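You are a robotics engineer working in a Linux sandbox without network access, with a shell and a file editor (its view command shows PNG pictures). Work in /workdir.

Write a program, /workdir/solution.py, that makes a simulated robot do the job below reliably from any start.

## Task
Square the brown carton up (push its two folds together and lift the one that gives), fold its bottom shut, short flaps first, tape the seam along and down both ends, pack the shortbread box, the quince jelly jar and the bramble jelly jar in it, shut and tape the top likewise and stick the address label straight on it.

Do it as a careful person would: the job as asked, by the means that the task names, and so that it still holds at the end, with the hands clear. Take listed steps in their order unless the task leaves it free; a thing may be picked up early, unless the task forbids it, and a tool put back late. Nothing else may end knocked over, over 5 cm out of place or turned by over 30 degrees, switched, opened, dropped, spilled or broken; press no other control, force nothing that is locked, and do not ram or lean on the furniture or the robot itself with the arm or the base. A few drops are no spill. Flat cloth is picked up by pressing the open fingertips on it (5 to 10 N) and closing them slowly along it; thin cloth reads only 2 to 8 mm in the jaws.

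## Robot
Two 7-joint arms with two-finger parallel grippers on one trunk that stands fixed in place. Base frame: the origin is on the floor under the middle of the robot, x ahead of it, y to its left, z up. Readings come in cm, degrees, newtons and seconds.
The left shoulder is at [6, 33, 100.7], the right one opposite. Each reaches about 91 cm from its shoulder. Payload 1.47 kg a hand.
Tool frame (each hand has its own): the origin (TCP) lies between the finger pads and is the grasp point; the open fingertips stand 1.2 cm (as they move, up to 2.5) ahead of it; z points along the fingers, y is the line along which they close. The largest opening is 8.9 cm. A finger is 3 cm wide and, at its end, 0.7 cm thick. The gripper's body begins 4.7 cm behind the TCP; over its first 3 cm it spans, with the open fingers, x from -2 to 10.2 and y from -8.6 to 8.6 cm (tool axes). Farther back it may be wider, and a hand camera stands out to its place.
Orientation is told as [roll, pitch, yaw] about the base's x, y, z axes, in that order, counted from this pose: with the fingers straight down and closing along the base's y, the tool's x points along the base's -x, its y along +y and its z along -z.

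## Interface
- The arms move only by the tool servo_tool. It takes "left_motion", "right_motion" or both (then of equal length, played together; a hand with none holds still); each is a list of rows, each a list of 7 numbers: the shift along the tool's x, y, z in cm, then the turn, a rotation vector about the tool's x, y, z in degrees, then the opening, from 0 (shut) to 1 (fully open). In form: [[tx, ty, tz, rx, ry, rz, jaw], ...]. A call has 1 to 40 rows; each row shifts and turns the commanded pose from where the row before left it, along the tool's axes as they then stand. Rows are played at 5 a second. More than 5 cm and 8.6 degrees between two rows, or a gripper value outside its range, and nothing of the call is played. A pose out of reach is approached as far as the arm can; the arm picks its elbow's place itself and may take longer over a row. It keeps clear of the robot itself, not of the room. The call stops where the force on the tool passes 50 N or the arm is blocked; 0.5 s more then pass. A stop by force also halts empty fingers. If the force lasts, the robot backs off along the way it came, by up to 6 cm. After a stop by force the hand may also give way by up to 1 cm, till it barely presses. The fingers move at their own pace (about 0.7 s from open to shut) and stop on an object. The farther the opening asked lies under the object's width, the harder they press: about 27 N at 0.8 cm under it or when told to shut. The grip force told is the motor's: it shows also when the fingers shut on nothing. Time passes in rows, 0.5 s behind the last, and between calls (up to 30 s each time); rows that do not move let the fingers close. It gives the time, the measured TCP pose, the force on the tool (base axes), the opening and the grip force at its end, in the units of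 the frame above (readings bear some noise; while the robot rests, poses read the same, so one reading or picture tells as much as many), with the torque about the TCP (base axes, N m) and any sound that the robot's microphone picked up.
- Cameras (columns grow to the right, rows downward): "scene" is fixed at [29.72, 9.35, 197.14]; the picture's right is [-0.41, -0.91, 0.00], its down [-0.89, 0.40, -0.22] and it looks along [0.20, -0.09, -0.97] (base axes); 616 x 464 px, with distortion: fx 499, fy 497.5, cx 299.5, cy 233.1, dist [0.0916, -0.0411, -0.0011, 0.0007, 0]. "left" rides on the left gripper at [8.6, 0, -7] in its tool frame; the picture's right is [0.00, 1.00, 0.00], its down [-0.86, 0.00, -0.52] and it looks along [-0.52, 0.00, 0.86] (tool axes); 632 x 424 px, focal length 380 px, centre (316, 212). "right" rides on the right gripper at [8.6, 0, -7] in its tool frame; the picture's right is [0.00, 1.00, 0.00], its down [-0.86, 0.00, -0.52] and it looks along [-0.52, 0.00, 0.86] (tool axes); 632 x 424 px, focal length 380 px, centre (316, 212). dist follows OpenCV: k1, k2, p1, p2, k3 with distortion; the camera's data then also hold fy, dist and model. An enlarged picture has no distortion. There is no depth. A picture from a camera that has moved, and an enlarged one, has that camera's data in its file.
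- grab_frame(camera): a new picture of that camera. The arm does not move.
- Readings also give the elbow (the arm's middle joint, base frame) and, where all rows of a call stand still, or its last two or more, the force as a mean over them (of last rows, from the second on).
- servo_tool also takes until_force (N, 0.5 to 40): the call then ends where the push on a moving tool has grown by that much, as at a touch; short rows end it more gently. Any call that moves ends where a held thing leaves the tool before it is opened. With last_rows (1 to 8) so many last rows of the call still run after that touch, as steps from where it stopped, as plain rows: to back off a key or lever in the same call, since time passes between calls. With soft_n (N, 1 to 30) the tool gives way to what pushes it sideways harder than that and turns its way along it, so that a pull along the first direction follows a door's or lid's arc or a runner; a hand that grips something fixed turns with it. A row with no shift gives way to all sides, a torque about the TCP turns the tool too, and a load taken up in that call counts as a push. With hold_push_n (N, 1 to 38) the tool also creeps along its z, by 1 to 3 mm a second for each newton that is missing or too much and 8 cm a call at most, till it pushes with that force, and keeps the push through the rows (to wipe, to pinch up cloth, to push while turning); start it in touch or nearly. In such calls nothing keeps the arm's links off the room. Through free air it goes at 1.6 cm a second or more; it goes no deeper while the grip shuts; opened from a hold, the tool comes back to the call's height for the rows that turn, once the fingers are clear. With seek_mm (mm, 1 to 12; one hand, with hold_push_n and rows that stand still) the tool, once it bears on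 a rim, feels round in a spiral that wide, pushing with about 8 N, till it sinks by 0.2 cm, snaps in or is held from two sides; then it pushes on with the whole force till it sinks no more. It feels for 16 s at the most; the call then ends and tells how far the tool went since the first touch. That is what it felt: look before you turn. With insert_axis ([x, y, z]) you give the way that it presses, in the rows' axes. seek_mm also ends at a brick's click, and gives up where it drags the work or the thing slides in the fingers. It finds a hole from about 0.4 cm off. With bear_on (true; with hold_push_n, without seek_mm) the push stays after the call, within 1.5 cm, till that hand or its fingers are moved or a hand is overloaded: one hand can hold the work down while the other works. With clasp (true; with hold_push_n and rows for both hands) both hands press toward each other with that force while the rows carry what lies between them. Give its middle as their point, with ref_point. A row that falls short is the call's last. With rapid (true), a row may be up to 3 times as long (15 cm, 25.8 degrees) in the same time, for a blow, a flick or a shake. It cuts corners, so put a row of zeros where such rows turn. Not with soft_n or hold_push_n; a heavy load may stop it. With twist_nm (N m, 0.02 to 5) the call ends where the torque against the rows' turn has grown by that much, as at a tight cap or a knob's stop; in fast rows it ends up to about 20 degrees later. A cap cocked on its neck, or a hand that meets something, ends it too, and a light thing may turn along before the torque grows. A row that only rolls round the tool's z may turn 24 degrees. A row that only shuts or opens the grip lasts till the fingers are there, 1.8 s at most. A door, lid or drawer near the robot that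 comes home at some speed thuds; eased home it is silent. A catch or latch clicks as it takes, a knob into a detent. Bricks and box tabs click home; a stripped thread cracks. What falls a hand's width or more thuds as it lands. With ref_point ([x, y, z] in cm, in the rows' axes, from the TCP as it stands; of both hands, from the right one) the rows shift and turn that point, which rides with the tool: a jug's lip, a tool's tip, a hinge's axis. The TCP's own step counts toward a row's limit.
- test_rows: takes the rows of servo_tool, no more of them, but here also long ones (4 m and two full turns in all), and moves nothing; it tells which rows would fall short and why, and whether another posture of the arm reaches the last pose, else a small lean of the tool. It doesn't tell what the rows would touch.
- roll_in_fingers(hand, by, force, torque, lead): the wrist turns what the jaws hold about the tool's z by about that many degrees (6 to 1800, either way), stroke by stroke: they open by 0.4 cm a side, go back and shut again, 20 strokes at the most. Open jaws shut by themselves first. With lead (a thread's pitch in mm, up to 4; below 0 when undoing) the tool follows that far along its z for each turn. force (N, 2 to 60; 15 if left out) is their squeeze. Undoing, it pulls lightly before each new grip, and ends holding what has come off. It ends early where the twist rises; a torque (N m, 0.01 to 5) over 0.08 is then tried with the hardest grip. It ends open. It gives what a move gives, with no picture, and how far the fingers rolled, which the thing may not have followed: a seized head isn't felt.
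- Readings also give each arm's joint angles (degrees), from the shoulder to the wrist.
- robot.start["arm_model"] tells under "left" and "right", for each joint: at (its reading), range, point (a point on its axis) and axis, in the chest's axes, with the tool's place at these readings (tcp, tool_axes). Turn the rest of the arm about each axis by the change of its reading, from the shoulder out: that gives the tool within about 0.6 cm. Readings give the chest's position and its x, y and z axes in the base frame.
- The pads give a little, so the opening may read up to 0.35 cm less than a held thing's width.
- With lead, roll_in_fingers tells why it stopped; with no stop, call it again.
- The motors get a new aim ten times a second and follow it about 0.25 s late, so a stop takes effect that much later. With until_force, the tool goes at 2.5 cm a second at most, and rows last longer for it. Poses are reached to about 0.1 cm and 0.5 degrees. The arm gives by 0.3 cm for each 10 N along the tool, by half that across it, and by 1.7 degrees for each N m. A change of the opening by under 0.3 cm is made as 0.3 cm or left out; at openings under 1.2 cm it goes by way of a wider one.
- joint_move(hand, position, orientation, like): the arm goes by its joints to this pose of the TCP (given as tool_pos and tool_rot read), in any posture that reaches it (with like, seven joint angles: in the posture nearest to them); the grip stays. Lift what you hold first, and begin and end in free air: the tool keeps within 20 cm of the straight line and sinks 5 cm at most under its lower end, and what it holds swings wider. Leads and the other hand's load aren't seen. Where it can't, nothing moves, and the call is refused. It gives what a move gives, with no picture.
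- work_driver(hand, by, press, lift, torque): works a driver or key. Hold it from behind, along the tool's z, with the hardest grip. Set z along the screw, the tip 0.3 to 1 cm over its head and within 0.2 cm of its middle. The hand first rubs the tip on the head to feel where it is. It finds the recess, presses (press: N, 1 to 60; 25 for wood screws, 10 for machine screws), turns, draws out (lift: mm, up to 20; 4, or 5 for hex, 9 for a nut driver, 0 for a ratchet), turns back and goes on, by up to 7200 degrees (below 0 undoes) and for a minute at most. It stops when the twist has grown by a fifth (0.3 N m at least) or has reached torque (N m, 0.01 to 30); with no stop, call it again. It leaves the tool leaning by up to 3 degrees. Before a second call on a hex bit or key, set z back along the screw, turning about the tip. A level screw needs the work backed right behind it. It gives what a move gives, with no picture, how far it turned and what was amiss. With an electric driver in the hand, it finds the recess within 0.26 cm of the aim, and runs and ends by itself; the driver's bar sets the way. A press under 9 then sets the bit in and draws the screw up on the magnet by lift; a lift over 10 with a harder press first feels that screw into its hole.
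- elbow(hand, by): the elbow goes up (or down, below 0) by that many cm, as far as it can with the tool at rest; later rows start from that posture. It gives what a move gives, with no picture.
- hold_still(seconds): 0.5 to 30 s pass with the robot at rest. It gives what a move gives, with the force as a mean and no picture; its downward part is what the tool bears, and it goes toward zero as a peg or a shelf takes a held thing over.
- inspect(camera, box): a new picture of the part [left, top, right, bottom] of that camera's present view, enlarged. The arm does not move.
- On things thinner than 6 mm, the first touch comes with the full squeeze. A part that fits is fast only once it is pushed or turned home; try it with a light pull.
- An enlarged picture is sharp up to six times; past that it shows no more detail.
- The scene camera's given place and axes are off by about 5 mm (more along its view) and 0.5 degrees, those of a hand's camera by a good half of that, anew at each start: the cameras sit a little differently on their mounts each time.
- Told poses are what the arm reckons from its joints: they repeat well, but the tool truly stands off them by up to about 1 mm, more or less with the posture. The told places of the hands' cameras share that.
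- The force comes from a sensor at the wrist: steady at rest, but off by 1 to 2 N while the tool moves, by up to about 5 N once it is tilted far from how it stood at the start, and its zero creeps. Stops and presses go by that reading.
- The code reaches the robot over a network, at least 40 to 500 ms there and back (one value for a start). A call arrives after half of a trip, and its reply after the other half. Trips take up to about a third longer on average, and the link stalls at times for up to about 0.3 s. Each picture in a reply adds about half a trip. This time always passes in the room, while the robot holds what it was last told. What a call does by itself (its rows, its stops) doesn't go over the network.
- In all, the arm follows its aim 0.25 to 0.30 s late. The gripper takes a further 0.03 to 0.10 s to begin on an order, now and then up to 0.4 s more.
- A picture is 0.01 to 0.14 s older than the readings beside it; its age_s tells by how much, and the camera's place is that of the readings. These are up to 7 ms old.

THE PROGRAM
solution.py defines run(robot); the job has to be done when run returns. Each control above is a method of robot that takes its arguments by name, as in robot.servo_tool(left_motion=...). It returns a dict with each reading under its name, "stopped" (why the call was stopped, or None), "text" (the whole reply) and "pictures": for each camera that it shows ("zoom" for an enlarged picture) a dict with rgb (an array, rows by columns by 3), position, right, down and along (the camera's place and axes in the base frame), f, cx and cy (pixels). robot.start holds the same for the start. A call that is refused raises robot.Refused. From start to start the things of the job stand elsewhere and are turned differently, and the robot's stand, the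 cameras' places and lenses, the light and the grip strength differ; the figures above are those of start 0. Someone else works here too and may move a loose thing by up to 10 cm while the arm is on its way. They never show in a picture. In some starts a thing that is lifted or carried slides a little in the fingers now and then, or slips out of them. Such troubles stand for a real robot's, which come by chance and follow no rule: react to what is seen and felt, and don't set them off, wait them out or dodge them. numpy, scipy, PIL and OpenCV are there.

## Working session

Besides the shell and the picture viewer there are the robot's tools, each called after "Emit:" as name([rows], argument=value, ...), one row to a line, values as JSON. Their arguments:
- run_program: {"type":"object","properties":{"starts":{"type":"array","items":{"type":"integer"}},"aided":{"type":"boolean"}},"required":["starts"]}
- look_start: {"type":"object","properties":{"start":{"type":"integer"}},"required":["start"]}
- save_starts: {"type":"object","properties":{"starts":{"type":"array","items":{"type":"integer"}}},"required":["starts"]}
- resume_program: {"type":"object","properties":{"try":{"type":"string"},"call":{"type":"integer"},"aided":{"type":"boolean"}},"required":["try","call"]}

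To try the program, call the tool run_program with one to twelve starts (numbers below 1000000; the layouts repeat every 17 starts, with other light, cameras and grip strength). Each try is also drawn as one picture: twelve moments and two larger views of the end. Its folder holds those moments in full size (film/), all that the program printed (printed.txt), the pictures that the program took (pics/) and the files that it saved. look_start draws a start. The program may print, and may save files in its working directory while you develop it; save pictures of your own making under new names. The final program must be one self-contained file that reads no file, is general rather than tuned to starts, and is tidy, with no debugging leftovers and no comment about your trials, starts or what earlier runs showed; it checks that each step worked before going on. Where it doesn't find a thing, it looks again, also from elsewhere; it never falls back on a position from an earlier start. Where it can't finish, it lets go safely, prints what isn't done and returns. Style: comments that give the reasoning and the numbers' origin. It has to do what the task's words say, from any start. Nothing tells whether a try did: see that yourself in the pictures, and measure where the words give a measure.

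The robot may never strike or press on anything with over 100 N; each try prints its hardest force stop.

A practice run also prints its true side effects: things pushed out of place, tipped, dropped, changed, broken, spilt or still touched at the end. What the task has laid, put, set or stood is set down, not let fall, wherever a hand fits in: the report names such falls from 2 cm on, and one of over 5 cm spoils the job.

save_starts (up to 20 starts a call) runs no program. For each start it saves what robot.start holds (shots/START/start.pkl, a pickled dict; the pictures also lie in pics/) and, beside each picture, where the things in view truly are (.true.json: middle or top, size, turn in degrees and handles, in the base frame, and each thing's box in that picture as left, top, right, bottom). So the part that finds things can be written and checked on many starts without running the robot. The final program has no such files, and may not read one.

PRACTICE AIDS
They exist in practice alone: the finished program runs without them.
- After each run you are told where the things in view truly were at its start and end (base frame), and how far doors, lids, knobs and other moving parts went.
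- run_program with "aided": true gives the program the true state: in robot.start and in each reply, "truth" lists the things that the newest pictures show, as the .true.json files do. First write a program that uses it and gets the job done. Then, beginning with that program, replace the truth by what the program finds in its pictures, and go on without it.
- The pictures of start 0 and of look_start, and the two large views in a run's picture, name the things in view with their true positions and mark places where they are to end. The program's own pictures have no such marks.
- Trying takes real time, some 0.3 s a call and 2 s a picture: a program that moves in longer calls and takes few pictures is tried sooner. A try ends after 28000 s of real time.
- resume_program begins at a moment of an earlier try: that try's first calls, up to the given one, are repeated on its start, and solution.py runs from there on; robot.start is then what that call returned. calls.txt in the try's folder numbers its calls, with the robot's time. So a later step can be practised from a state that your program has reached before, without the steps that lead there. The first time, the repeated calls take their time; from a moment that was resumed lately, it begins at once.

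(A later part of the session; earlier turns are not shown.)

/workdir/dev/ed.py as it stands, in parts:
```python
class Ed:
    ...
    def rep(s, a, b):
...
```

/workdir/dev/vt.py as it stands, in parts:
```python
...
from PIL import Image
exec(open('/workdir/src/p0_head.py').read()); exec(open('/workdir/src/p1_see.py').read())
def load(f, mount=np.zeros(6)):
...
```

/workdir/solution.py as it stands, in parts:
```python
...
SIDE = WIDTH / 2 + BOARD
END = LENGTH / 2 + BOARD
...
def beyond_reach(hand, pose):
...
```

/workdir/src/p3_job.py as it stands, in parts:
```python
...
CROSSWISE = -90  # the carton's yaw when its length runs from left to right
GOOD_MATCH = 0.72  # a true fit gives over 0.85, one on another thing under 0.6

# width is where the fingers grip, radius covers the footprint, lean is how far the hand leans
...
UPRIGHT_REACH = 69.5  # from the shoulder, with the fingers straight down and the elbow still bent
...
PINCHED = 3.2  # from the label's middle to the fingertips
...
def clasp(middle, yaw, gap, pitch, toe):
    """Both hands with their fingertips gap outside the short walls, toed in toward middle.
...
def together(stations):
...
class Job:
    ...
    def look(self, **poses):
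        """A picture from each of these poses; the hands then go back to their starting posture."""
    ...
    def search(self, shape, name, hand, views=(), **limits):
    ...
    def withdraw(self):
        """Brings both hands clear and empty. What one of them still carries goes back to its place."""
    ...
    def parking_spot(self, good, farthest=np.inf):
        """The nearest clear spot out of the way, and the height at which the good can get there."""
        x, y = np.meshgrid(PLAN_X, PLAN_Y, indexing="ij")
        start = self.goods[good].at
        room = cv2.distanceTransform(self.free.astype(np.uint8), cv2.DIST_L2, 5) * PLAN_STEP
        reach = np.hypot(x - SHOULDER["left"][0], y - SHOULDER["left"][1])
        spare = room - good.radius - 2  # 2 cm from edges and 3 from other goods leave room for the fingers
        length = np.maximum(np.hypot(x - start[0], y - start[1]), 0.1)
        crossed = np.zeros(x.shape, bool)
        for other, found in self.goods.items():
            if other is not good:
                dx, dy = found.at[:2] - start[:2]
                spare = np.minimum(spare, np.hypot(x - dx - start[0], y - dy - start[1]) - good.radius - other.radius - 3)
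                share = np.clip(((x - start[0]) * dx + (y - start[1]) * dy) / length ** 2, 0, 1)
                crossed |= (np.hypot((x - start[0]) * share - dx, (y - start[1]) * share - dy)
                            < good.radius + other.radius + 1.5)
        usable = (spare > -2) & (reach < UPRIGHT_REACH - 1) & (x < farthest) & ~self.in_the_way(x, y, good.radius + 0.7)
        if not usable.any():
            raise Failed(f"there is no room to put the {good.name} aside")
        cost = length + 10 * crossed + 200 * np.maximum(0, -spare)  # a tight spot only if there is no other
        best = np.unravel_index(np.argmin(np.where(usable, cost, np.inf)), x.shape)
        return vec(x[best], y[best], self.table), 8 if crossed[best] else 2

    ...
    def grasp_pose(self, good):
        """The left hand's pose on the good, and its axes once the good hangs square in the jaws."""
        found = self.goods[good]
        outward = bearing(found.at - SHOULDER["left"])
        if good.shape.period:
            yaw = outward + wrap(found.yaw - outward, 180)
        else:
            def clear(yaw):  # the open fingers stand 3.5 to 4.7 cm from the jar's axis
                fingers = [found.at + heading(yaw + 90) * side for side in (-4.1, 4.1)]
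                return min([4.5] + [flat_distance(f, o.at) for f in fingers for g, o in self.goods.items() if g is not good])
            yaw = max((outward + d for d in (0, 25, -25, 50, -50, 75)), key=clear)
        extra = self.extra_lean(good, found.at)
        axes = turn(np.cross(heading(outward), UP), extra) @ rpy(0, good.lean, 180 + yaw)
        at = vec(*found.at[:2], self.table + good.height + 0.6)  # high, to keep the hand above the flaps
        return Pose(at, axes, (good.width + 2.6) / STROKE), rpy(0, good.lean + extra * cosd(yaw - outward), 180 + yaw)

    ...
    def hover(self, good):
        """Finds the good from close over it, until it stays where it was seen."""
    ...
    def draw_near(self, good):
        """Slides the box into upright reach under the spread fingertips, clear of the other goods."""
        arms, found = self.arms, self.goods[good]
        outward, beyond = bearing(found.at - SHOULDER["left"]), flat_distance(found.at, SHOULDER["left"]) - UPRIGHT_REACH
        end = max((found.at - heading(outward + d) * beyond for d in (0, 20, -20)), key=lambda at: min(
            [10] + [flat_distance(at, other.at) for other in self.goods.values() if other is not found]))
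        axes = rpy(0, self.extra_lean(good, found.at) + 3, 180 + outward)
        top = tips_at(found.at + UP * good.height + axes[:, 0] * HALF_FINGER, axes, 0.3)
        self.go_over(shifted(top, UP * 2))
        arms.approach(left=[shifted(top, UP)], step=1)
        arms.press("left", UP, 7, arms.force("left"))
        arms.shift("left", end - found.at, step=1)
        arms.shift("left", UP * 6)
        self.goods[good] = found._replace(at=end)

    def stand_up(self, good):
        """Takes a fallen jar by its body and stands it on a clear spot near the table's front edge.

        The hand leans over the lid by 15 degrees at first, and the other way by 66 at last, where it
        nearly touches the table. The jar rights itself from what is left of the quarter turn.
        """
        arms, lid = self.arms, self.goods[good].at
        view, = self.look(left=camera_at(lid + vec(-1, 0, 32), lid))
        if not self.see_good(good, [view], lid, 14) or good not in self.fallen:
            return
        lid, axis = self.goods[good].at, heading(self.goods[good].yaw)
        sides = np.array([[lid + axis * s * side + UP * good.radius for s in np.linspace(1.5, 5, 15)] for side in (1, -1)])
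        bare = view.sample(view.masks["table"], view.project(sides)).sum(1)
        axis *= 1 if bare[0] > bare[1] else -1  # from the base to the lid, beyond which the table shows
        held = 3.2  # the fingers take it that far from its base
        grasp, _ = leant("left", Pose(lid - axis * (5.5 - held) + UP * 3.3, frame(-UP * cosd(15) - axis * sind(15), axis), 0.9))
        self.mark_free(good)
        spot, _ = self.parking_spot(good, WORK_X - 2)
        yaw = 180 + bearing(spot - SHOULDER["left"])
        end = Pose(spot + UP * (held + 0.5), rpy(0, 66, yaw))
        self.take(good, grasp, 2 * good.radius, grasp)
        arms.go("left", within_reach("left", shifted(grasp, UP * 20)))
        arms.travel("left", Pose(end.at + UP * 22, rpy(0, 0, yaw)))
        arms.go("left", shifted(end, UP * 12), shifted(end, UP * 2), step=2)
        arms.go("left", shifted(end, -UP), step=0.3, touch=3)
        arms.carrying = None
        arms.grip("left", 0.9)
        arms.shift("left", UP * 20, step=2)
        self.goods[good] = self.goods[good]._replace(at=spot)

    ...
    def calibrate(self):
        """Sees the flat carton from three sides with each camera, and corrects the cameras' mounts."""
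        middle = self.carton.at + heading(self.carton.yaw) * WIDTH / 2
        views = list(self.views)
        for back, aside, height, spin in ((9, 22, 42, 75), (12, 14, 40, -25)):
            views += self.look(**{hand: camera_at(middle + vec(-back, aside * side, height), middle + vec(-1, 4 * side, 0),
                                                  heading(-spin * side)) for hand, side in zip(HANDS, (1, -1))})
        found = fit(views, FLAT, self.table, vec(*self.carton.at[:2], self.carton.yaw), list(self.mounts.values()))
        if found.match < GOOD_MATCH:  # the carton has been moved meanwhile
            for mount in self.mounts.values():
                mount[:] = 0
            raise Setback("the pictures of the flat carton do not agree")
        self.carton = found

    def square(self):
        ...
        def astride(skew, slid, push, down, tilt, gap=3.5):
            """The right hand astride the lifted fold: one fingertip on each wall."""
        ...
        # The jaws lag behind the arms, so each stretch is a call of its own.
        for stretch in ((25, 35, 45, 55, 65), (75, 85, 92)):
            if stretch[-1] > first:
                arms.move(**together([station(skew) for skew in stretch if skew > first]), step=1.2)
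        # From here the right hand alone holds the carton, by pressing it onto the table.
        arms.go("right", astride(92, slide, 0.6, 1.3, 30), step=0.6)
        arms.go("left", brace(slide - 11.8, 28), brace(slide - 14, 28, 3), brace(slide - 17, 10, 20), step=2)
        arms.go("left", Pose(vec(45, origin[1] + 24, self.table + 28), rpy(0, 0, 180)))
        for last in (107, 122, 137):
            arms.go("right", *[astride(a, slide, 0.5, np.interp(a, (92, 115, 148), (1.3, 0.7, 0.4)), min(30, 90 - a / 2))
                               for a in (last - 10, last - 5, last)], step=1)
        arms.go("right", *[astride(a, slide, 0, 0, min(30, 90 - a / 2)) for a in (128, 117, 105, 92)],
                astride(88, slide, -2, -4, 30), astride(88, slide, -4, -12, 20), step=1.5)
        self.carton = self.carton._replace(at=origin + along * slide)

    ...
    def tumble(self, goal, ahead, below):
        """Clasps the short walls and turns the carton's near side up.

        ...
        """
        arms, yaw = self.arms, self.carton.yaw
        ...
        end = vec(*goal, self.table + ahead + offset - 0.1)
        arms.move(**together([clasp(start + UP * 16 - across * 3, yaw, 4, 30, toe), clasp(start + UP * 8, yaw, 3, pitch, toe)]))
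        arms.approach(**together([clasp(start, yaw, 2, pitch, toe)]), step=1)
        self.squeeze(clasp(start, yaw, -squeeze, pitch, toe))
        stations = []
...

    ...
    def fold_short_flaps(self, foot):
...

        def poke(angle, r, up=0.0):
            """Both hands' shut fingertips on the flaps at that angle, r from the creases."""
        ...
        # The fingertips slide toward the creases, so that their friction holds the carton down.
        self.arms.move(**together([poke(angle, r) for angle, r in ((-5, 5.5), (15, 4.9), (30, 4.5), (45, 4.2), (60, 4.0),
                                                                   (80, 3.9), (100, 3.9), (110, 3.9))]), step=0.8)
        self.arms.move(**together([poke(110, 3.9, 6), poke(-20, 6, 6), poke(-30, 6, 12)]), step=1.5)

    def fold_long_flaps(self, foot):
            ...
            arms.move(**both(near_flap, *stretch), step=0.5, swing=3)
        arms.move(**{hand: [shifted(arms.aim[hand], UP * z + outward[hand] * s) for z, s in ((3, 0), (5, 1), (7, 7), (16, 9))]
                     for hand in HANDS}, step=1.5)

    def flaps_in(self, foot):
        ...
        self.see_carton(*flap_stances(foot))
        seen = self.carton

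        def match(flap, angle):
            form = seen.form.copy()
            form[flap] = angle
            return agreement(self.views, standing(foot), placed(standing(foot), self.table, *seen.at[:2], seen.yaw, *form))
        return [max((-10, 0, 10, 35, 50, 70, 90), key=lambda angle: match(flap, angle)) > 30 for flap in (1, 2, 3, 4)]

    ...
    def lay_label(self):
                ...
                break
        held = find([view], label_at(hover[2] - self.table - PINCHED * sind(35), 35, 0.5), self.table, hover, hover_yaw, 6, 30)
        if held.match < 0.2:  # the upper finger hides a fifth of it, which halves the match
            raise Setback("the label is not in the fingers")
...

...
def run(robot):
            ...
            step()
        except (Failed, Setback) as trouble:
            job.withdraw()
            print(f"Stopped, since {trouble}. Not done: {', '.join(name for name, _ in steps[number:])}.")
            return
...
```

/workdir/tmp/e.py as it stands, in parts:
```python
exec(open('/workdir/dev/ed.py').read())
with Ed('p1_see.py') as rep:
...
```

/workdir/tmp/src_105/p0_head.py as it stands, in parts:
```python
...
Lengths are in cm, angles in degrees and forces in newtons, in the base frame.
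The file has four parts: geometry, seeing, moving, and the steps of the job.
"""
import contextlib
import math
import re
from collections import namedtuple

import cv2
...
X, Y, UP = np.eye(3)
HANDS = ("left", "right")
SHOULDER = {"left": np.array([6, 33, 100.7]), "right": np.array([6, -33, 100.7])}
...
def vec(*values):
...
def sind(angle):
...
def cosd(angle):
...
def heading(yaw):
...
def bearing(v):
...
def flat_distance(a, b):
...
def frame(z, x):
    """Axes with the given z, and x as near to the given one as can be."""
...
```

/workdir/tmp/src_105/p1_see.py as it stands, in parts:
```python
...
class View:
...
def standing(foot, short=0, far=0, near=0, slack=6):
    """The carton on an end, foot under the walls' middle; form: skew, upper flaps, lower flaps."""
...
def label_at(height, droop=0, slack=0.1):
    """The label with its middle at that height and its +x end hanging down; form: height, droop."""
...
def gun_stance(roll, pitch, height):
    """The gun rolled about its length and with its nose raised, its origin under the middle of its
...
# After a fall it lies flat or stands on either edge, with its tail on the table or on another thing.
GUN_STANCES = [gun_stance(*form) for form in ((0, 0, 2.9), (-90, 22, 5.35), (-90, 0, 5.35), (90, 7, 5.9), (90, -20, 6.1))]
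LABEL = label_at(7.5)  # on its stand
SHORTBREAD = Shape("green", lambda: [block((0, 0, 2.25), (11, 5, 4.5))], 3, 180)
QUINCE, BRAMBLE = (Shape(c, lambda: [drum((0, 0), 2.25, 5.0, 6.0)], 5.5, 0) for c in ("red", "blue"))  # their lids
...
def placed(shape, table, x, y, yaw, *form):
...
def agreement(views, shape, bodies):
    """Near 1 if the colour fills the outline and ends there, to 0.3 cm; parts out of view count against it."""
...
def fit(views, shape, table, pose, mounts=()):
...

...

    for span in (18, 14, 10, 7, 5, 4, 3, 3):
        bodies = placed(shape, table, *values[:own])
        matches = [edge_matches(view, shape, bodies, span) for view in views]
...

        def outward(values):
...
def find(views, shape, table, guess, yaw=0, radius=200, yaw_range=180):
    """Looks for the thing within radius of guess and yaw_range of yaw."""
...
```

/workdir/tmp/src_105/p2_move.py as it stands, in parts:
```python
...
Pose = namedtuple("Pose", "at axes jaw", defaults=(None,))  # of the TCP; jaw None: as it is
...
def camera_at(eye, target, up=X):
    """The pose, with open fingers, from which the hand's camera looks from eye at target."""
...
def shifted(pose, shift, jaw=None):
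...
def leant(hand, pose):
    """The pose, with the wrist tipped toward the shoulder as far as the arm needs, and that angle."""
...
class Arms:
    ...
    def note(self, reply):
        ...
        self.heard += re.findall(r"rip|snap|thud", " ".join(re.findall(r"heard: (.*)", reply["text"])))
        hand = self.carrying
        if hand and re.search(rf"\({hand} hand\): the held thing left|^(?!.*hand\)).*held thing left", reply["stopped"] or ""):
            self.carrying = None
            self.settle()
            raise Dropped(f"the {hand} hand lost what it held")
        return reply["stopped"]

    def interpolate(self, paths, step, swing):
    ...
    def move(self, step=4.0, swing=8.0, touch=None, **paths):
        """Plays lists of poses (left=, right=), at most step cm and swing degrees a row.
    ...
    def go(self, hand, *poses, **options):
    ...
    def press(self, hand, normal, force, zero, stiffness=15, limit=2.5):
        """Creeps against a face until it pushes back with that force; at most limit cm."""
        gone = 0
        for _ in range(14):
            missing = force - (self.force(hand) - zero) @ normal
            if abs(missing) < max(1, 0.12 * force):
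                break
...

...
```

```bash
cd /workdir; awk 'length>120 {print FILENAME":"FNR": "length}' src/p*.py; cat dev/ed.py; cat src/dbg.py | head -120
```

```text
src/p1_see.py:173: 122
src/p2_move.py:104: 127
src/p3_job.py:282: 122
src/p3_job.py:325: 125
src/p3_job.py:396: 121
src/p3_job.py:419: 123
src/p3_job.py:423: 128
src/p3_job.py:551: 123
src/p3_job.py:623: 121
src/p3_job.py:643: 128
src/p3_job.py:724: 121
src/p3_job.py:779: 126
src/p3_job.py:790: 123
src/p3_job.py:1195: 127
class Ed:
    def __init__(s, p): s.p = '/workdir/src/' + p; s.s = open(s.p).read()
    def __enter__(s): return s.rep
    def rep(s, a, b):
        assert s.s.count(a) == 1, (a, s.s.count(a)); s.s = s.s.replace(a, b)
    def __exit__(s, t, *a):
        if not t: open(s.p, 'w').write(s.s)


# ======================= development overlay =======================
import json, pickle, base64, traceback, time
from PIL import Image
FIRST, LAST, STATE = 0, 99, None
#CONFIG
def log(*a):
    with open('log.txt', 'a') as f: print(*a, file=f)
class Spy:
    def __init__(s, r): s.r = r; s.start = r.start; s.Refused = r.Refused; s.n = 0; s.T = {}; s.pic = 0; s.t = 0
    def __getattr__(s, name):
        def call(**kw):
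            import sys
            fr = sys._getframe(1); who = []
            while fr and len(who) < 2:
                if fr.f_code.co_name not in ('move', 'go', 'shift', 'grip', 'approach', 'picture', 'look', 'travel', 'ready', '<listcomp>', '<lambda>', 'roll', 'press'): who.append(f'{fr.f_code.co_name}:{fr.f_lineno}')
                fr = fr.f_back
            try: r = getattr(s.r, name)(**kw)
            except s.Refused as e: s.n += 1; log(s.n, 'REFUSED', name, who, e); raise
            s.n += 1; f = lambda a, n=1: ','.join(f'{x:.{n}f}' for x in a)
            if name == 'grab_frame':
                p = r['pictures'][kw['camera']]; nm = f'v{s.n:03d}_{kw["camera"]}'
                json.dump({k: (v.tolist() if hasattr(v, 'tolist') else v) for k, v in p.items() if k != 'rgb'} | {'truth': r.get('truth')}, open(nm + '.json', 'w')); Image.fromarray(p['rgb']).save(nm + '.png')
                s.T.update({t['name']: t for t in r.get('truth') or []}); log(s.n, 'PIC', nm, who[0])
                return r
            hands = [h for h in HANDS if h + '_motion' in kw or kw.get('hand') == h]
            extra = [l[:150] for l in r['text'].split('\n') if not l.startswith(('left_', 'right_', 'chest', 't:', 'left joints', 'right joints', 'stops so far', 'hardest'))]
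            log(s.n, f"[{r['t']:.0f}]", who[0], *[f"{h[0].upper()} {f(r[h+'_tool_pos'])} F {f(r[h+'_ft_force'], 0)} w{r[h+'_grip_width']:.1f} j {f(r[h+'_joint angles'], 0)}" for h in hands], *[e.replace('the force on the tool changed by as much as was asked; the commanded pose now is', 'TOUCH').replace('; the commanded pose is now the measured one', '') for e in extra])
            return r
        return call
_find, _fit = find, fit
SPY = None
def fit(views, shape, table, pose, *a, **kw):
    r = _fit(views, shape, table, pose, *a, **kw)
    log('   FIT', shape.colour, f'lv{shape.level:.1f}', np.round(shape.form[:3], 0).tolist(), '->', np.round(r.at[:2], 2).tolist(), round(r.yaw, 1), np.round(r.form, 1 if len(r.form) < 5 else 0).tolist(), f'm{r.match:.2f}')
    return r
_see = Job.see_carton
def see(self, *shapes):
    try: return _see(self, *shapes)
    finally:
        c = SPY.T.get('brown carton')
        if c: log('   TRUE', c['centre'], c['yaw'], c['tilt'], *[''.join(w[0] for w in k.split()[2:]) + f"={t['now']:.0f}" for k, t in sorted(SPY.T.items()) if 'now' in t and abs(t['now']) > 2.5])
        SPY.T.clear()
Job.see_carton = see
_wd = Job.withdraw
def wd(self):
    import sys
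    e = sys.exc_info()[1]
    if e: log('!! ', type(e).__name__, e, [f'{f.name}:{f.lineno}' for f in traceback.extract_tb(e.__traceback__)][-4:])
    _wd(self)
Job.withdraw = wd
_steps = Job.steps
def dump(job):
    d = dict(table=job.table, mounts=job.mounts, free=np.packbits(job.free).tobytes(), goods={g.name: tuple(f) for g, f in job.goods.items()}, **{k: tuple(getattr(job, k)) for k in ('carton', 'gun', 'label')})
    d['extra'] = {k: tuple(v) for k, v in vars(job).items() if isinstance(v, Found) and k not in d}
    return base64.b85encode(__import__('zlib').compress(pickle.dumps(d))).decode()
def restore(job, text):
    d = pickle.loads(__import__('zlib').decompress(base64.b85decode(text)))
    job.table, job.mounts = d['table'], d['mounts']
    job.free = np.unpackbits(np.frombuffer(d['free'], np.uint8)).reshape(len(PLAN_X), -1) > 0
    job.goods = {g: Found(*d['goods'][g.name]) for g in GOODS if g.name in d['goods']}
    for k in ('carton', 'gun', 'label'): setattr(job, k, Found(*d[k]))
    for k, v in d['extra'].items(): setattr(job, k, Found(*v))
    for h in HANDS: job.arms.aim[h] = job.arms.aim[h]._replace(jaw=min(1, job.arms.width(h) / STROKE))
def steps(self):
    if STATE: restore(self, STATE[0]); SPY.n = STATE[1]
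    def wrapped(i, name, f):
        def g():
            log('=====', i, name, 'call', SPY.n)
            if i: open(f'state{i}.txt', 'w').write(repr((dump(self), SPY.n)))
            f()
            if i == LAST: open(f'state{i+1}.txt', 'w').write(repr((dump(self), SPY.n)))
            if i == 1: log('   MOUNTS', round(self.table, 2), *[(np.degrees(m[:3]).round(2).tolist(), m[3:].round(2).tolist()) for m in self.mounts.values()])
        return name, g
    return [wrapped(i, *s) for i, s in enumerate(_steps(self)) if FIRST <= i <= LAST]
Job.steps = steps
_run = run
def run(robot):
    global SPY
    SPY = Spy(robot); _run(SPY); log('===== end', SPY.n)
_ha = Job.see_handle
def ha(self):
    a = _ha(self); P = self.arms.measured('right'); t = SPY.T.get('red tape gun')
    log('   HANDLE', np.round(a, 2).tolist(), t and np.concatenate([P.axes.T @ (vec(*c) - P.at) for c in (t['centre'], t['handles'][0])]).round(1).tolist()); return a
Job.see_handle = ha
```

```bash
cd /workdir; cp -r src tmp/src_111; cat > tmp/e1.py <<'EOF'
exec(open('/workdir/dev/ed.py').read())
with Ed('p0_head.py') as rep:
    rep('''The file has four parts: geometry, seeing, moving, and the steps of the job.
"""''', '''The file has four parts: geometry, seeing, moving, and the steps of the job.

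Every step is a look, an action and another look, and is tried afresh if that shows a fault.
Offsets in the waypoints are clearances: 1 to 3 cm before a touch, a few times the cameras'
error; 8 to 20 cm for passing over, a flap's height and more. Rows are 1 cm or less where
a hand bears on something, since a stop comes a row late.
"""''')
with Ed('p1_see.py') as rep:
    rep('''GUN_STANCES = [gun_stance(*form) for form in ((0, 0, 2.9), (-90, 22, 5.35), (-90, 0, 5.35), (90, 7, 5.9), (90, -20, 6.1))]
''', '''GUN_STANCES = [gun_stance(*form) for form in (
    (0, 0, 2.9), (-90, 22, 5.35), (-90, 0, 5.35), (90, 7, 5.9), (90, -20, 6.1))]
''')
    rep('''    for span in (18, 14, 10, 7, 5, 4, 3, 3):
''', '''    for span in (18, 14, 10, 7, 5, 4, 3, 3):  # pixels, from the plan's coarseness down to the edges' blur
''')
with Ed('p2_move.py') as rep:
    rep('''        hand = self.carrying
        if hand and re.search(rf"\\({hand} hand\\): the held thing left|^(?!.*hand\\)).*held thing left", reply["stopped"] or ""):
''', '''        hand, stop = self.carrying, reply["stopped"]
        if hand and re.search(rf"\\({hand} hand\\): the held thing left|^(?!.*hand\\)).*held thing left", stop or ""):
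''')
    rep('''        return reply["stopped"]
''', '''        return stop
''')
    rep('''        """Creeps against a face until it pushes back with that force; at most limit cm."""
''', '''        """Creeps against a face until it pushes back with that force; at most limit cm.

        zero is the sensor's reading in free air. stiffness (N/cm) is that of arm and face together.
        """
''')
with Ed('p3_job.py') as rep:
    rep('''GOOD_MATCH = 0.72  # a true fit gives over 0.85, one on another thing under 0.6
''', '''GOOD_MATCH = 0.72  # an outline's agreement with 8 wrong pixels to 100 right ones
''')
    rep('''                dx, dy = found.at[:2] - start[:2]
                spare = np.minimum(spare, np.hypot(x - dx - start[0], y - dy - start[1]) - good.radius - other.radius - 3)
''', '''                dx, dy = found.at[:2] - start[:2]
                touching = good.radius + other.radius
                spare = np.minimum(spare, np.hypot(x - found.at[0], y - found.at[1]) - touching - 3)
''')
    rep('''                crossed |= (np.hypot((x - start[0]) * share - dx, (y - start[1]) * share - dy)
                            < good.radius + other.radius + 1.5)
''', '''                crossed |= np.hypot((x - start[0]) * share - dx, (y - start[1]) * share - dy) < touching + 1.5
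''')
    rep('''                return min([4.5] + [flat_distance(f, o.at) for f in fingers for g, o in self.goods.items() if g is not good])
''', '''                others = [other.at for other in self.goods.values() if other is not found]
                return min([4.5] + [flat_distance(finger, other) for finger in fingers for other in others])
''')
    rep('''        outward, beyond = bearing(found.at - SHOULDER["left"]), flat_distance(found.at, SHOULDER["left"]) - UPRIGHT_REACH
''', '''        outward = bearing(found.at - SHOULDER["left"])
        beyond = flat_distance(found.at, SHOULDER["left"]) - UPRIGHT_REACH
''')
    rep('''        sides = np.array([[lid + axis * s * side + UP * good.radius for s in np.linspace(1.5, 5, 15)] for side in (1, -1)])
''', '''        sides = lid + UP * good.radius + np.multiply.outer(np.outer((1, -1), np.linspace(1.5, 5, 15)), axis)
''')
    rep('''        grasp, _ = leant("left", Pose(lid - axis * (5.5 - held) + UP * 3.3, frame(-UP * cosd(15) - axis * sind(15), axis), 0.9))
''', '''        axes = frame(-UP * cosd(15) - axis * sind(15), axis)
        grasp, _ = leant("left", Pose(lid - axis * (5.5 - held) + UP * 3.3, axes, 0.9))
''')
    rep('''            views += self.look(**{hand: camera_at(middle + vec(-back, aside * side, height), middle + vec(-1, 4 * side, 0),
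                                                  heading(-spin * side)) for hand, side in zip(HANDS, (1, -1))})
''', '''            views += self.look(**{
                hand: camera_at(middle + vec(-back, aside * side, height), middle + vec(-1, 4 * side, 0),
                                heading(-spin * side)) for hand, side in zip(HANDS, (1, -1))})
''')
    rep('''        for last in (107, 122, 137):
            arms.go("right", *[astride(a, slide, 0.5, np.interp(a, (92, 115, 148), (1.3, 0.7, 0.4)), min(30, 90 - a / 2))
                               for a in (last - 10, last - 5, last)], step=1)
        arms.go("right", *[astride(a, slide, 0, 0, min(30, 90 - a / 2)) for a in (128, 117, 105, 92)],
''', '''
        def past_square(skew, push, down):
            return astride(skew, slide, push, down, min(30, 90 - skew / 2))
        for last in (107, 122, 137):  # the creases end at 135
            arms.go("right", *[past_square(skew, 0.5, np.interp(skew, (92, 115, 148), (1.3, 0.7, 0.4)))
                               for skew in (last - 10, last - 5, last)], step=1)
        arms.go("right", *[past_square(skew, 0, 0) for skew in (128, 117, 105, 92)],
''')
    rep('''        arms.move(**together([clasp(start + UP * 16 - across * 3, yaw, 4, 30, toe), clasp(start + UP * 8, yaw, 3, pitch, toe)]))
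''', '''        arms.move(**together([clasp(start + UP * 16 - across * 3, yaw, 4, 30, toe),
                              clasp(start + UP * 8, yaw, 3, pitch, toe)]))
''')
    rep('''        self.arms.move(**together([poke(angle, r) for angle, r in ((-5, 5.5), (15, 4.9), (30, 4.5), (45, 4.2), (60, 4.0),
                                                                   (80, 3.9), (100, 3.9), (110, 3.9))]), step=0.8)
''', '''        arc = (-5, 5.5), (15, 4.9), (30, 4.5), (45, 4.2), (60, 4.0), (80, 3.9), (100, 3.9), (110, 3.9)
        self.arms.move(**together([poke(angle, r) for angle, r in arc]), step=0.8)
''')
    rep('''        arms.move(**{hand: [shifted(arms.aim[hand], UP * z + outward[hand] * s) for z, s in ((3, 0), (5, 1), (7, 7), (16, 9))]
                     for hand in HANDS}, step=1.5)
''', '''        way_out = (3, 0), (5, 1), (7, 7), (16, 9)  # up first, so that the flaps rise freely
        arms.move(**{hand: [shifted(arms.aim[hand], UP * z + outward[hand] * s) for z, s in way_out]
                     for hand in HANDS}, step=1.5)
''')
    rep('''            return agreement(self.views, standing(foot), placed(standing(foot), self.table, *seen.at[:2], seen.yaw, *form))
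''', '''            return agreement(self.views, shape, placed(shape, self.table, *seen.at[:2], seen.yaw, *form))
''')
    rep('''        seen = self.carton

''', '''        seen, shape = self.carton, standing(foot)

''')
    rep('''        held = find([view], label_at(hover[2] - self.table - PINCHED * sind(35), 35, 0.5), self.table, hover, hover_yaw, 6, 30)
''', '''        hanging = label_at(hover[2] - self.table - PINCHED * sind(35), 35, 0.5)  # it droops 10 more than the hand
        held = find([view], hanging, self.table, hover, hover_yaw, 6, 30)
''')
    rep('''        except (Failed, Setback) as trouble:
            job.withdraw()
''', '''        except (Failed, Setback, robot.Refused) as trouble:
            job.withdraw()
''')
EOF
python tmp/e1.py; awk 'length>120 {print FILENAME":"FNR": "length}' src/p*.py; python - <<'EOF'
import numpy as np
lid=np.array([1,2,3.]);axis=np.array([.6,.8,0]);UP=np.array([0,0,1.])
a=np.array([[lid + axis * s * side + UP * 2.6 for s in np.linspace(1.5, 5, 15)] for side in (1, -1)])
b=lid + UP * 2.6 + np.multiply.outer(np.outer((1, -1), np.linspace(1.5, 5, 15)), axis)
print(abs(a-b).max())
EOF
src/lg 109:126 1 2000 | grep -v "FIT card" | tail -70 | cut -c1-210
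```

```text
0.0
418 [964] fetch_gun:1532 R 65.0,2.2,83.0 F -0,0,0 w4.9
419 [965] fetch_gun:1533 R 65.0,2.2,82.5 F -0,0,0 w4.9
420 [966] fetch_gun:1533 R 65.0,2.2,82.0 F -0,0,0 w4.9
421 [967] fetch_gun:1533 R 65.1,2.2,81.9 F -2,-0,7 w4.9
422 [968] fetch_gun:1533 R 65.1,2.2,81.9 F -3,-1,12 w5.0
423 [968] fetch_gun:1533 R 65.1,2.2,81.9 F -4,-1,15 w5.0
424 [973] fetch_gun:1534 R 70.0,-15.2,82.0 F 0,0,2 w4.9 stopped in row 21 (right hand): the held thing left the tool
425 [980] fetch_gun:1534 L 55.0,31.0,106.0 F 0,-0,-0 w8.8 R 71.9,-12.2,81.7 F -4,-2,13 w5.1
426 [982] fetch_gun:1535 R 70.0,-12.7,89.2 F -0,0,-0 w4.9 stopped in row 3 (right hand): the held thing left the tool
427 [983] fetch_gun:1535 L 55.1,31.0,106.0 F 0,-0,0 w8.8 R 67.4,-13.4,100.7 F -0,0,-1 w4.9
!!  Setback the tape gun is out of its lane ['attempt:835', 'gun_is_home:1738', 'find_gun:1441']
428 [985] withdraw:860 R 55.0,-31.0,106.0 F -0,0,0 w4.9
429 [989] find_gun:1433 R 59.0,-16.4,97.1 F -0,0,-0 w4.9
430 [991] find_gun:1433 R 59.0,-16.3,97.1 F -0,0,-0 w8.9
431 PIC v431_right find_gun:1434
   FIT red lv5.0 [] -> [60.23, -14.68] 1.3 [] m1.00
432 [996] gun_is_home:1739 R 55.0,-31.0,106.0 F -0,0,-0 w8.9
433 [997] see_carton:776 L 48.1,29.7,109.6 F 0,-1,0 w8.8
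434 PIC v434_left see_carton:776
435 [1000] see_carton:776 L 55.0,31.1,106.0 F -0,0,0 w8.8
436 [1002] see_carton:776 R 48.1,3.5,109.7 F -1,0,-0 w8.9
437 PIC v437_right see_carton:776
438 [1005] see_carton:776 R 55.0,-31.1,106.0 F -1,0,-0 w8.9
439 [1011] carry:1319 L 56.6,31.6,96.4 F 0,-1,0 w3.5 R 74.4,11.0,96.1 F -1,-1,-0 w3.6
440 [1016] carry:1320 L 57.4,31.2,88.1 F 0,-1,0 w3.5 R 74.6,11.4,89.0 F -1,-1,3 w3.6 stopped in row 11 (right hand): the force on the tool changed by as much as was asked; the commanded pose now lies on the row
!!  Setback something was in the way ['achieve:823', '<lambda>:1305', 'carry:1320', 'approach:577']
441 [1018] withdraw:855 L 54.8,31.8,102.1 F 0,-1,0 w3.5
442 [1020] withdraw:855 R 74.1,7.9,102.0 F -1,-0,0 w3.6
443 [1023] withdraw:860 L 55.0,30.9,106.0 F 0,-0,0 w3.5
444 [1026] withdraw:860 R 55.0,-30.9,106.0 F -0,0,-0 w3.6
445 [1028] see_carton:776 L 48.7,36.7,109.6 F 0,-1,-0 w3.5
446 [1029] see_carton:776 L 48.7,36.7,109.6 F 0,-1,-0 w8.9
447 PIC v447_left see_carton:776
448 [1032] see_carton:776 L 55.0,31.0,106.1 F 1,-0,0 w8.9
449 [1035] see_carton:776 R 48.6,10.4,109.7 F -1,-0,0 w3.6
450 [1037] see_carton:776 R 48.6,10.4,109.7 F -1,0,0 w8.8
451 PIC v451_right see_carton:776
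452 [1040] see_carton:776 R 55.0,-31.1,106.0 F -1,0,-0 w8.8
453 [1047] carry:1319 L 56.3,31.7,96.3 F 0,-1,0 w3.6 R 74.3,11.1,96.3 F -1,-0,0 w3.5
454 [1052] carry:1320 L 57.1,31.2,87.8 F 0,-1,0 w3.6 R 74.5,11.6,89.0 F -2,-1,3 w3.6 stopped in row 11 (right hand): the force on the tool changed by as much as was asked; the commanded pose now lies on the row
!!  Setback something was in the way ['achieve:823', '<lambda>:1305', 'carry:1320', 'approach:577']
455 [1054] withdraw:855 L 54.6,31.8,102.0 F 0,-1,0 w3.6
456 [1057] withdraw:855 R 74.0,8.0,101.9 F -1,-0,0 w3.5
457 [1060] withdraw:860 L 55.1,31.0,106.0 F 0,-0,0 w3.6
458 [1062] withdraw:860 R 55.0,-30.9,106.0 F -1,0,0 w3.5
459 [1064] see_carton:776 L 48.7,36.7,109.6 F 1,-1,0 w3.6
460 [1066] see_carton:776 L 48.7,36.6,109.6 F 0,-2,-0 w8.8
461 PIC v461_left see_carton:776
462 [1069] see_carton:776 L 55.0,31.0,106.0 F 0,-0,0 w8.8
463 [1072] see_carton:776 R 48.6,10.4,109.7 F -1,0,-0 w3.5
464 [1074] see_carton:776 R 48.6,10.4,109.7 F -1,-0,-0 w8.9
465 PIC v465_right see_carton:776
466 [1076] see_carton:776 R 55.0,-31.0,106.0 F -0,0,-0 w8.9
467 [1083] carry:1319 L 56.3,31.5,96.3 F 0,-1,0 w3.6 R 74.3,11.0,96.4 F -1,-1,0 w3.6
468 [1088] carry:1320 L 57.1,31.0,87.7 F 0,-1,0 w3.6 R 74.4,11.6,89.0 F -1,-1,2 w3.6 stopped in row 11 (right hand): the force on the tool changed by as much as was asked; the commanded pose now lies on the row
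!!  Setback something was in the way ['achieve:823', '<lambda>:1305', 'carry:1320', 'approach:577']
469 [1091] withdraw:855 L 54.6,31.6,102.0 F 0,-1,0 w3.6
470 [1093] withdraw:855 R 74.0,8.0,101.9 F -1,-0,0 w3.6
471 [1096] withdraw:860 L 55.0,31.0,105.9 F 1,-0,-0 w3.6
472 [1098] withdraw:860 R 55.0,-31.1,106.1 F -1,1,-0 w3.6
473 [1100] see_carton:776 L 48.7,36.5,109.6 F 0,-1,-0 w3.6
474 [1101] see_carton:776 L 48.7,36.5,109.6 F 0,-2,0 w8.9
475 PIC v475_left see_carton:776
476 [1104] see_carton:776 L 55.0,31.0,106.0 F 1,-0,0 w8.9
477 [1107] see_carton:776 R 48.7,10.3,109.7 F -1,0,0 w3.6
478 [1108] see_carton:776 R 48.7,10.3,109.7 F -1,0,-0 w8.9
479 PIC v479_right see_carton:776
480 [1111] see_carton:776 R 55.0,-31.0,106.0 F -0,0,0 w8.9
!!  Failed something was in the way ['attempt:835', 'done:1760', 'bring:1305', 'achieve:829']
===== end 480
```

```bash
cd /workdir; src/mk final; cat > tmp/reach.py <<'EOF'
import sys; sys.path.insert(0,'/workdir')
from solution import *
opts=((15,40),(50,35),(55,28),(62,22),(68,15))
def sf(hand,mid,yaw,half,o,gap=3,dx=2):
    return beyond_reach(hand, shifted(clasp(mid,yaw,gap+half-END,o[0],o[1])[hand],X*dx))
for y in (-5,5,12,22):
  print('y',y)
  for x in (58,62,66,70,74):
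    row=[]
    for yaw in (-160,-140,-120,-90,-70,-55,-40,-25):
        mid=vec(x,y,74+5.7)
        a=[min(sf(h,mid,yaw,END,o,1.5,0) for o in opts[:4]) for h in HANDS]
        q=yaw-90 if yaw>-90 else yaw+90
        b=[min(sf(h,mid,q,SIDE,o,1.5,0) for o in opts[:4]) for h in HANDS]
        row.append(f'{a[0]:.0f}/{a[1]:.0f}|{b[0]:.0f}/{b[1]:.0f}'.ljust(11))
    print('  x',x,*row)
EOF
python tmp/reach.py
```

```text
y -5
  x 58 0/0|0/0     0/0|0/0     0/0|0/0     0/0|0/2     0/0|0/0     0/0|0/0     0/0|0/0     0/0|0/0    
  x 62 2/0|0/0     0/0|0/0     0/0|0/0     0/0|0/6     0/0|0/0     0/0|0/0     0/0|0/0     0/0|0/0    
  x 66 6/0|0/0     0/0|0/0     0/0|0/0     0/0|0/10    0/0|2/0     0/0|0/0     0/0|0/0     0/3|0/0    
  x 70 10/0|0/0    0/0|0/0     0/0|0/0     0/0|0/14    0/0|6/0     0/0|0/0     0/0|0/0     0/6|0/0    
  x 74 14/0|0/0    3/0|0/0     0/0|0/4     0/0|0/18    0/0|10/0    0/0|2/0     0/3|0/0     0/10|0/0   
y 5
  x 58 0/0|0/0     0/0|0/0     0/0|0/0     0/0|0/3     0/0|0/0     0/0|0/0     0/0|0/0     0/0|0/0    
  x 62 1/0|0/0     0/0|0/0     0/0|0/0     0/0|0/7     0/0|0/0     0/0|0/0     0/0|0/0     0/0|0/0    
  x 66 5/0|0/0     0/0|0/0     0/0|0/0     0/0|0/11    0/0|1/0     0/0|0/0     0/0|0/0     0/3|0/0    
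  x 70 9/0|0/0     0/0|0/0     0/0|0/1     0/0|0/15    0/0|5/0     0/0|0/0     0/0|0/0     0/7|0/0    
  x 74 13/0|0/0    3/0|0/0     0/0|0/5     0/0|0/19    0/0|9/0     0/0|2/0     0/3|0/0     0/11|0/0   
y 12
  x 58 0/0|0/0     0/0|0/0     0/0|0/0     0/0|0/5     0/0|0/0     0/0|0/0     0/0|0/0     0/0|0/0    
  x 62 2/0|0/0     0/0|0/0     0/0|0/0     0/0|0/9     0/0|0/0     0/0|0/0     0/0|0/0     0/0|0/0    
  x 66 5/0|0/0     0/0|0/0     0/0|0/0     0/0|0/13    0/0|1/0     0/0|0/0     0/0|0/0     0/4|0/0    
  x 70 9/0|0/0     0/0|0/0     0/0|0/2     0/0|0/17    0/0|5/0     0/0|0/0     0/1|0/0     0/8|0/0    
  x 74 13/0|0/0    3/0|0/0     0/0|0/6     0/0|0/20    0/0|9/0     0/0|2/0     0/4|0/0     0/12|0/0   
y 22
  x 58 0/0|0/0     0/0|0/0     0/0|0/0     0/0|0/9     0/0|0/0     0/0|0/0     0/0|0/0     0/0|0/0    
  x 62 3/0|0/0     0/0|0/0     0/0|0/0     0/0|0/12    0/0|0/0     0/0|0/0     0/0|0/0     0/4|0/0    
  x 66 7/0|0/0     0/0|0/0     0/0|0/2     0/0|0/16    0/0|3/0     0/0|0/0     0/0|0/0     0/7|0/0    
  x 70 11/0|0/0    2/0|0/0     0/0|0/6     0/0|0/20    0/0|7/0     0/0|0/0     0/4|0/0     0/11|0/0   
  x 74 15/0|0/0    5/0|0/2     0/0|0/9     0/0|0/23    0/0|11/0    0/1|4/0     0/7|0/0     0/15|0/0   
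```

```bash
cd /workdir; ls src; cat src/x11.py; cat src/x12.py | head -40; ls runs/109_start126 | grep -v "^v" ; grep -n "=====" runs/109_start126/log.txt; sed -n '430,434p' runs/109_start126/calls.txt | cut -c1-150
```

```text
dbg.py
gl
lg
mk
p0_head.py
p1_see.py
p2_move.py
p3_job.py
sm
x1.py
x10.py
x11.py
x12.py
x2.py
x3.py
x4.py
x5.py
x6.py
x7.py
x8.py
x9.py
Job.work_y = lambda self, b: max(self.gun.at[1] + (10 if self.label.at[0] > 70 else 5) + b, -5)
def run(robot):
    global SPY
    SPY = Spy(robot); job = Job(SPY); arms = job.arms
    job.attempt(job.survey)
    for k in range(14):
        log('==== cycle', k)
        try:
            job.attempt(lambda: (job.pick_gun(), job.return_gun()), tries=3)
        except Failed as e: print('FAILED', k, e); break
    job.withdraw()
calls.txt
film
film.png
log.txt
pics
printed.txt
solution.py
state1.txt
state2.txt
state3.txt
1:===== 0 finding the things call 0
60:===== 1 squaring the carton call 47
136:===== 2 folding the bottom call 111
225:===== 3 taping the bottom call 171
679:===== end 480
430 990.9 s grab_frame
431 995.5 s joint_move
432 997.4 s joint_move
433 997.6 s grab_frame
434 999.8 s joint_move
```

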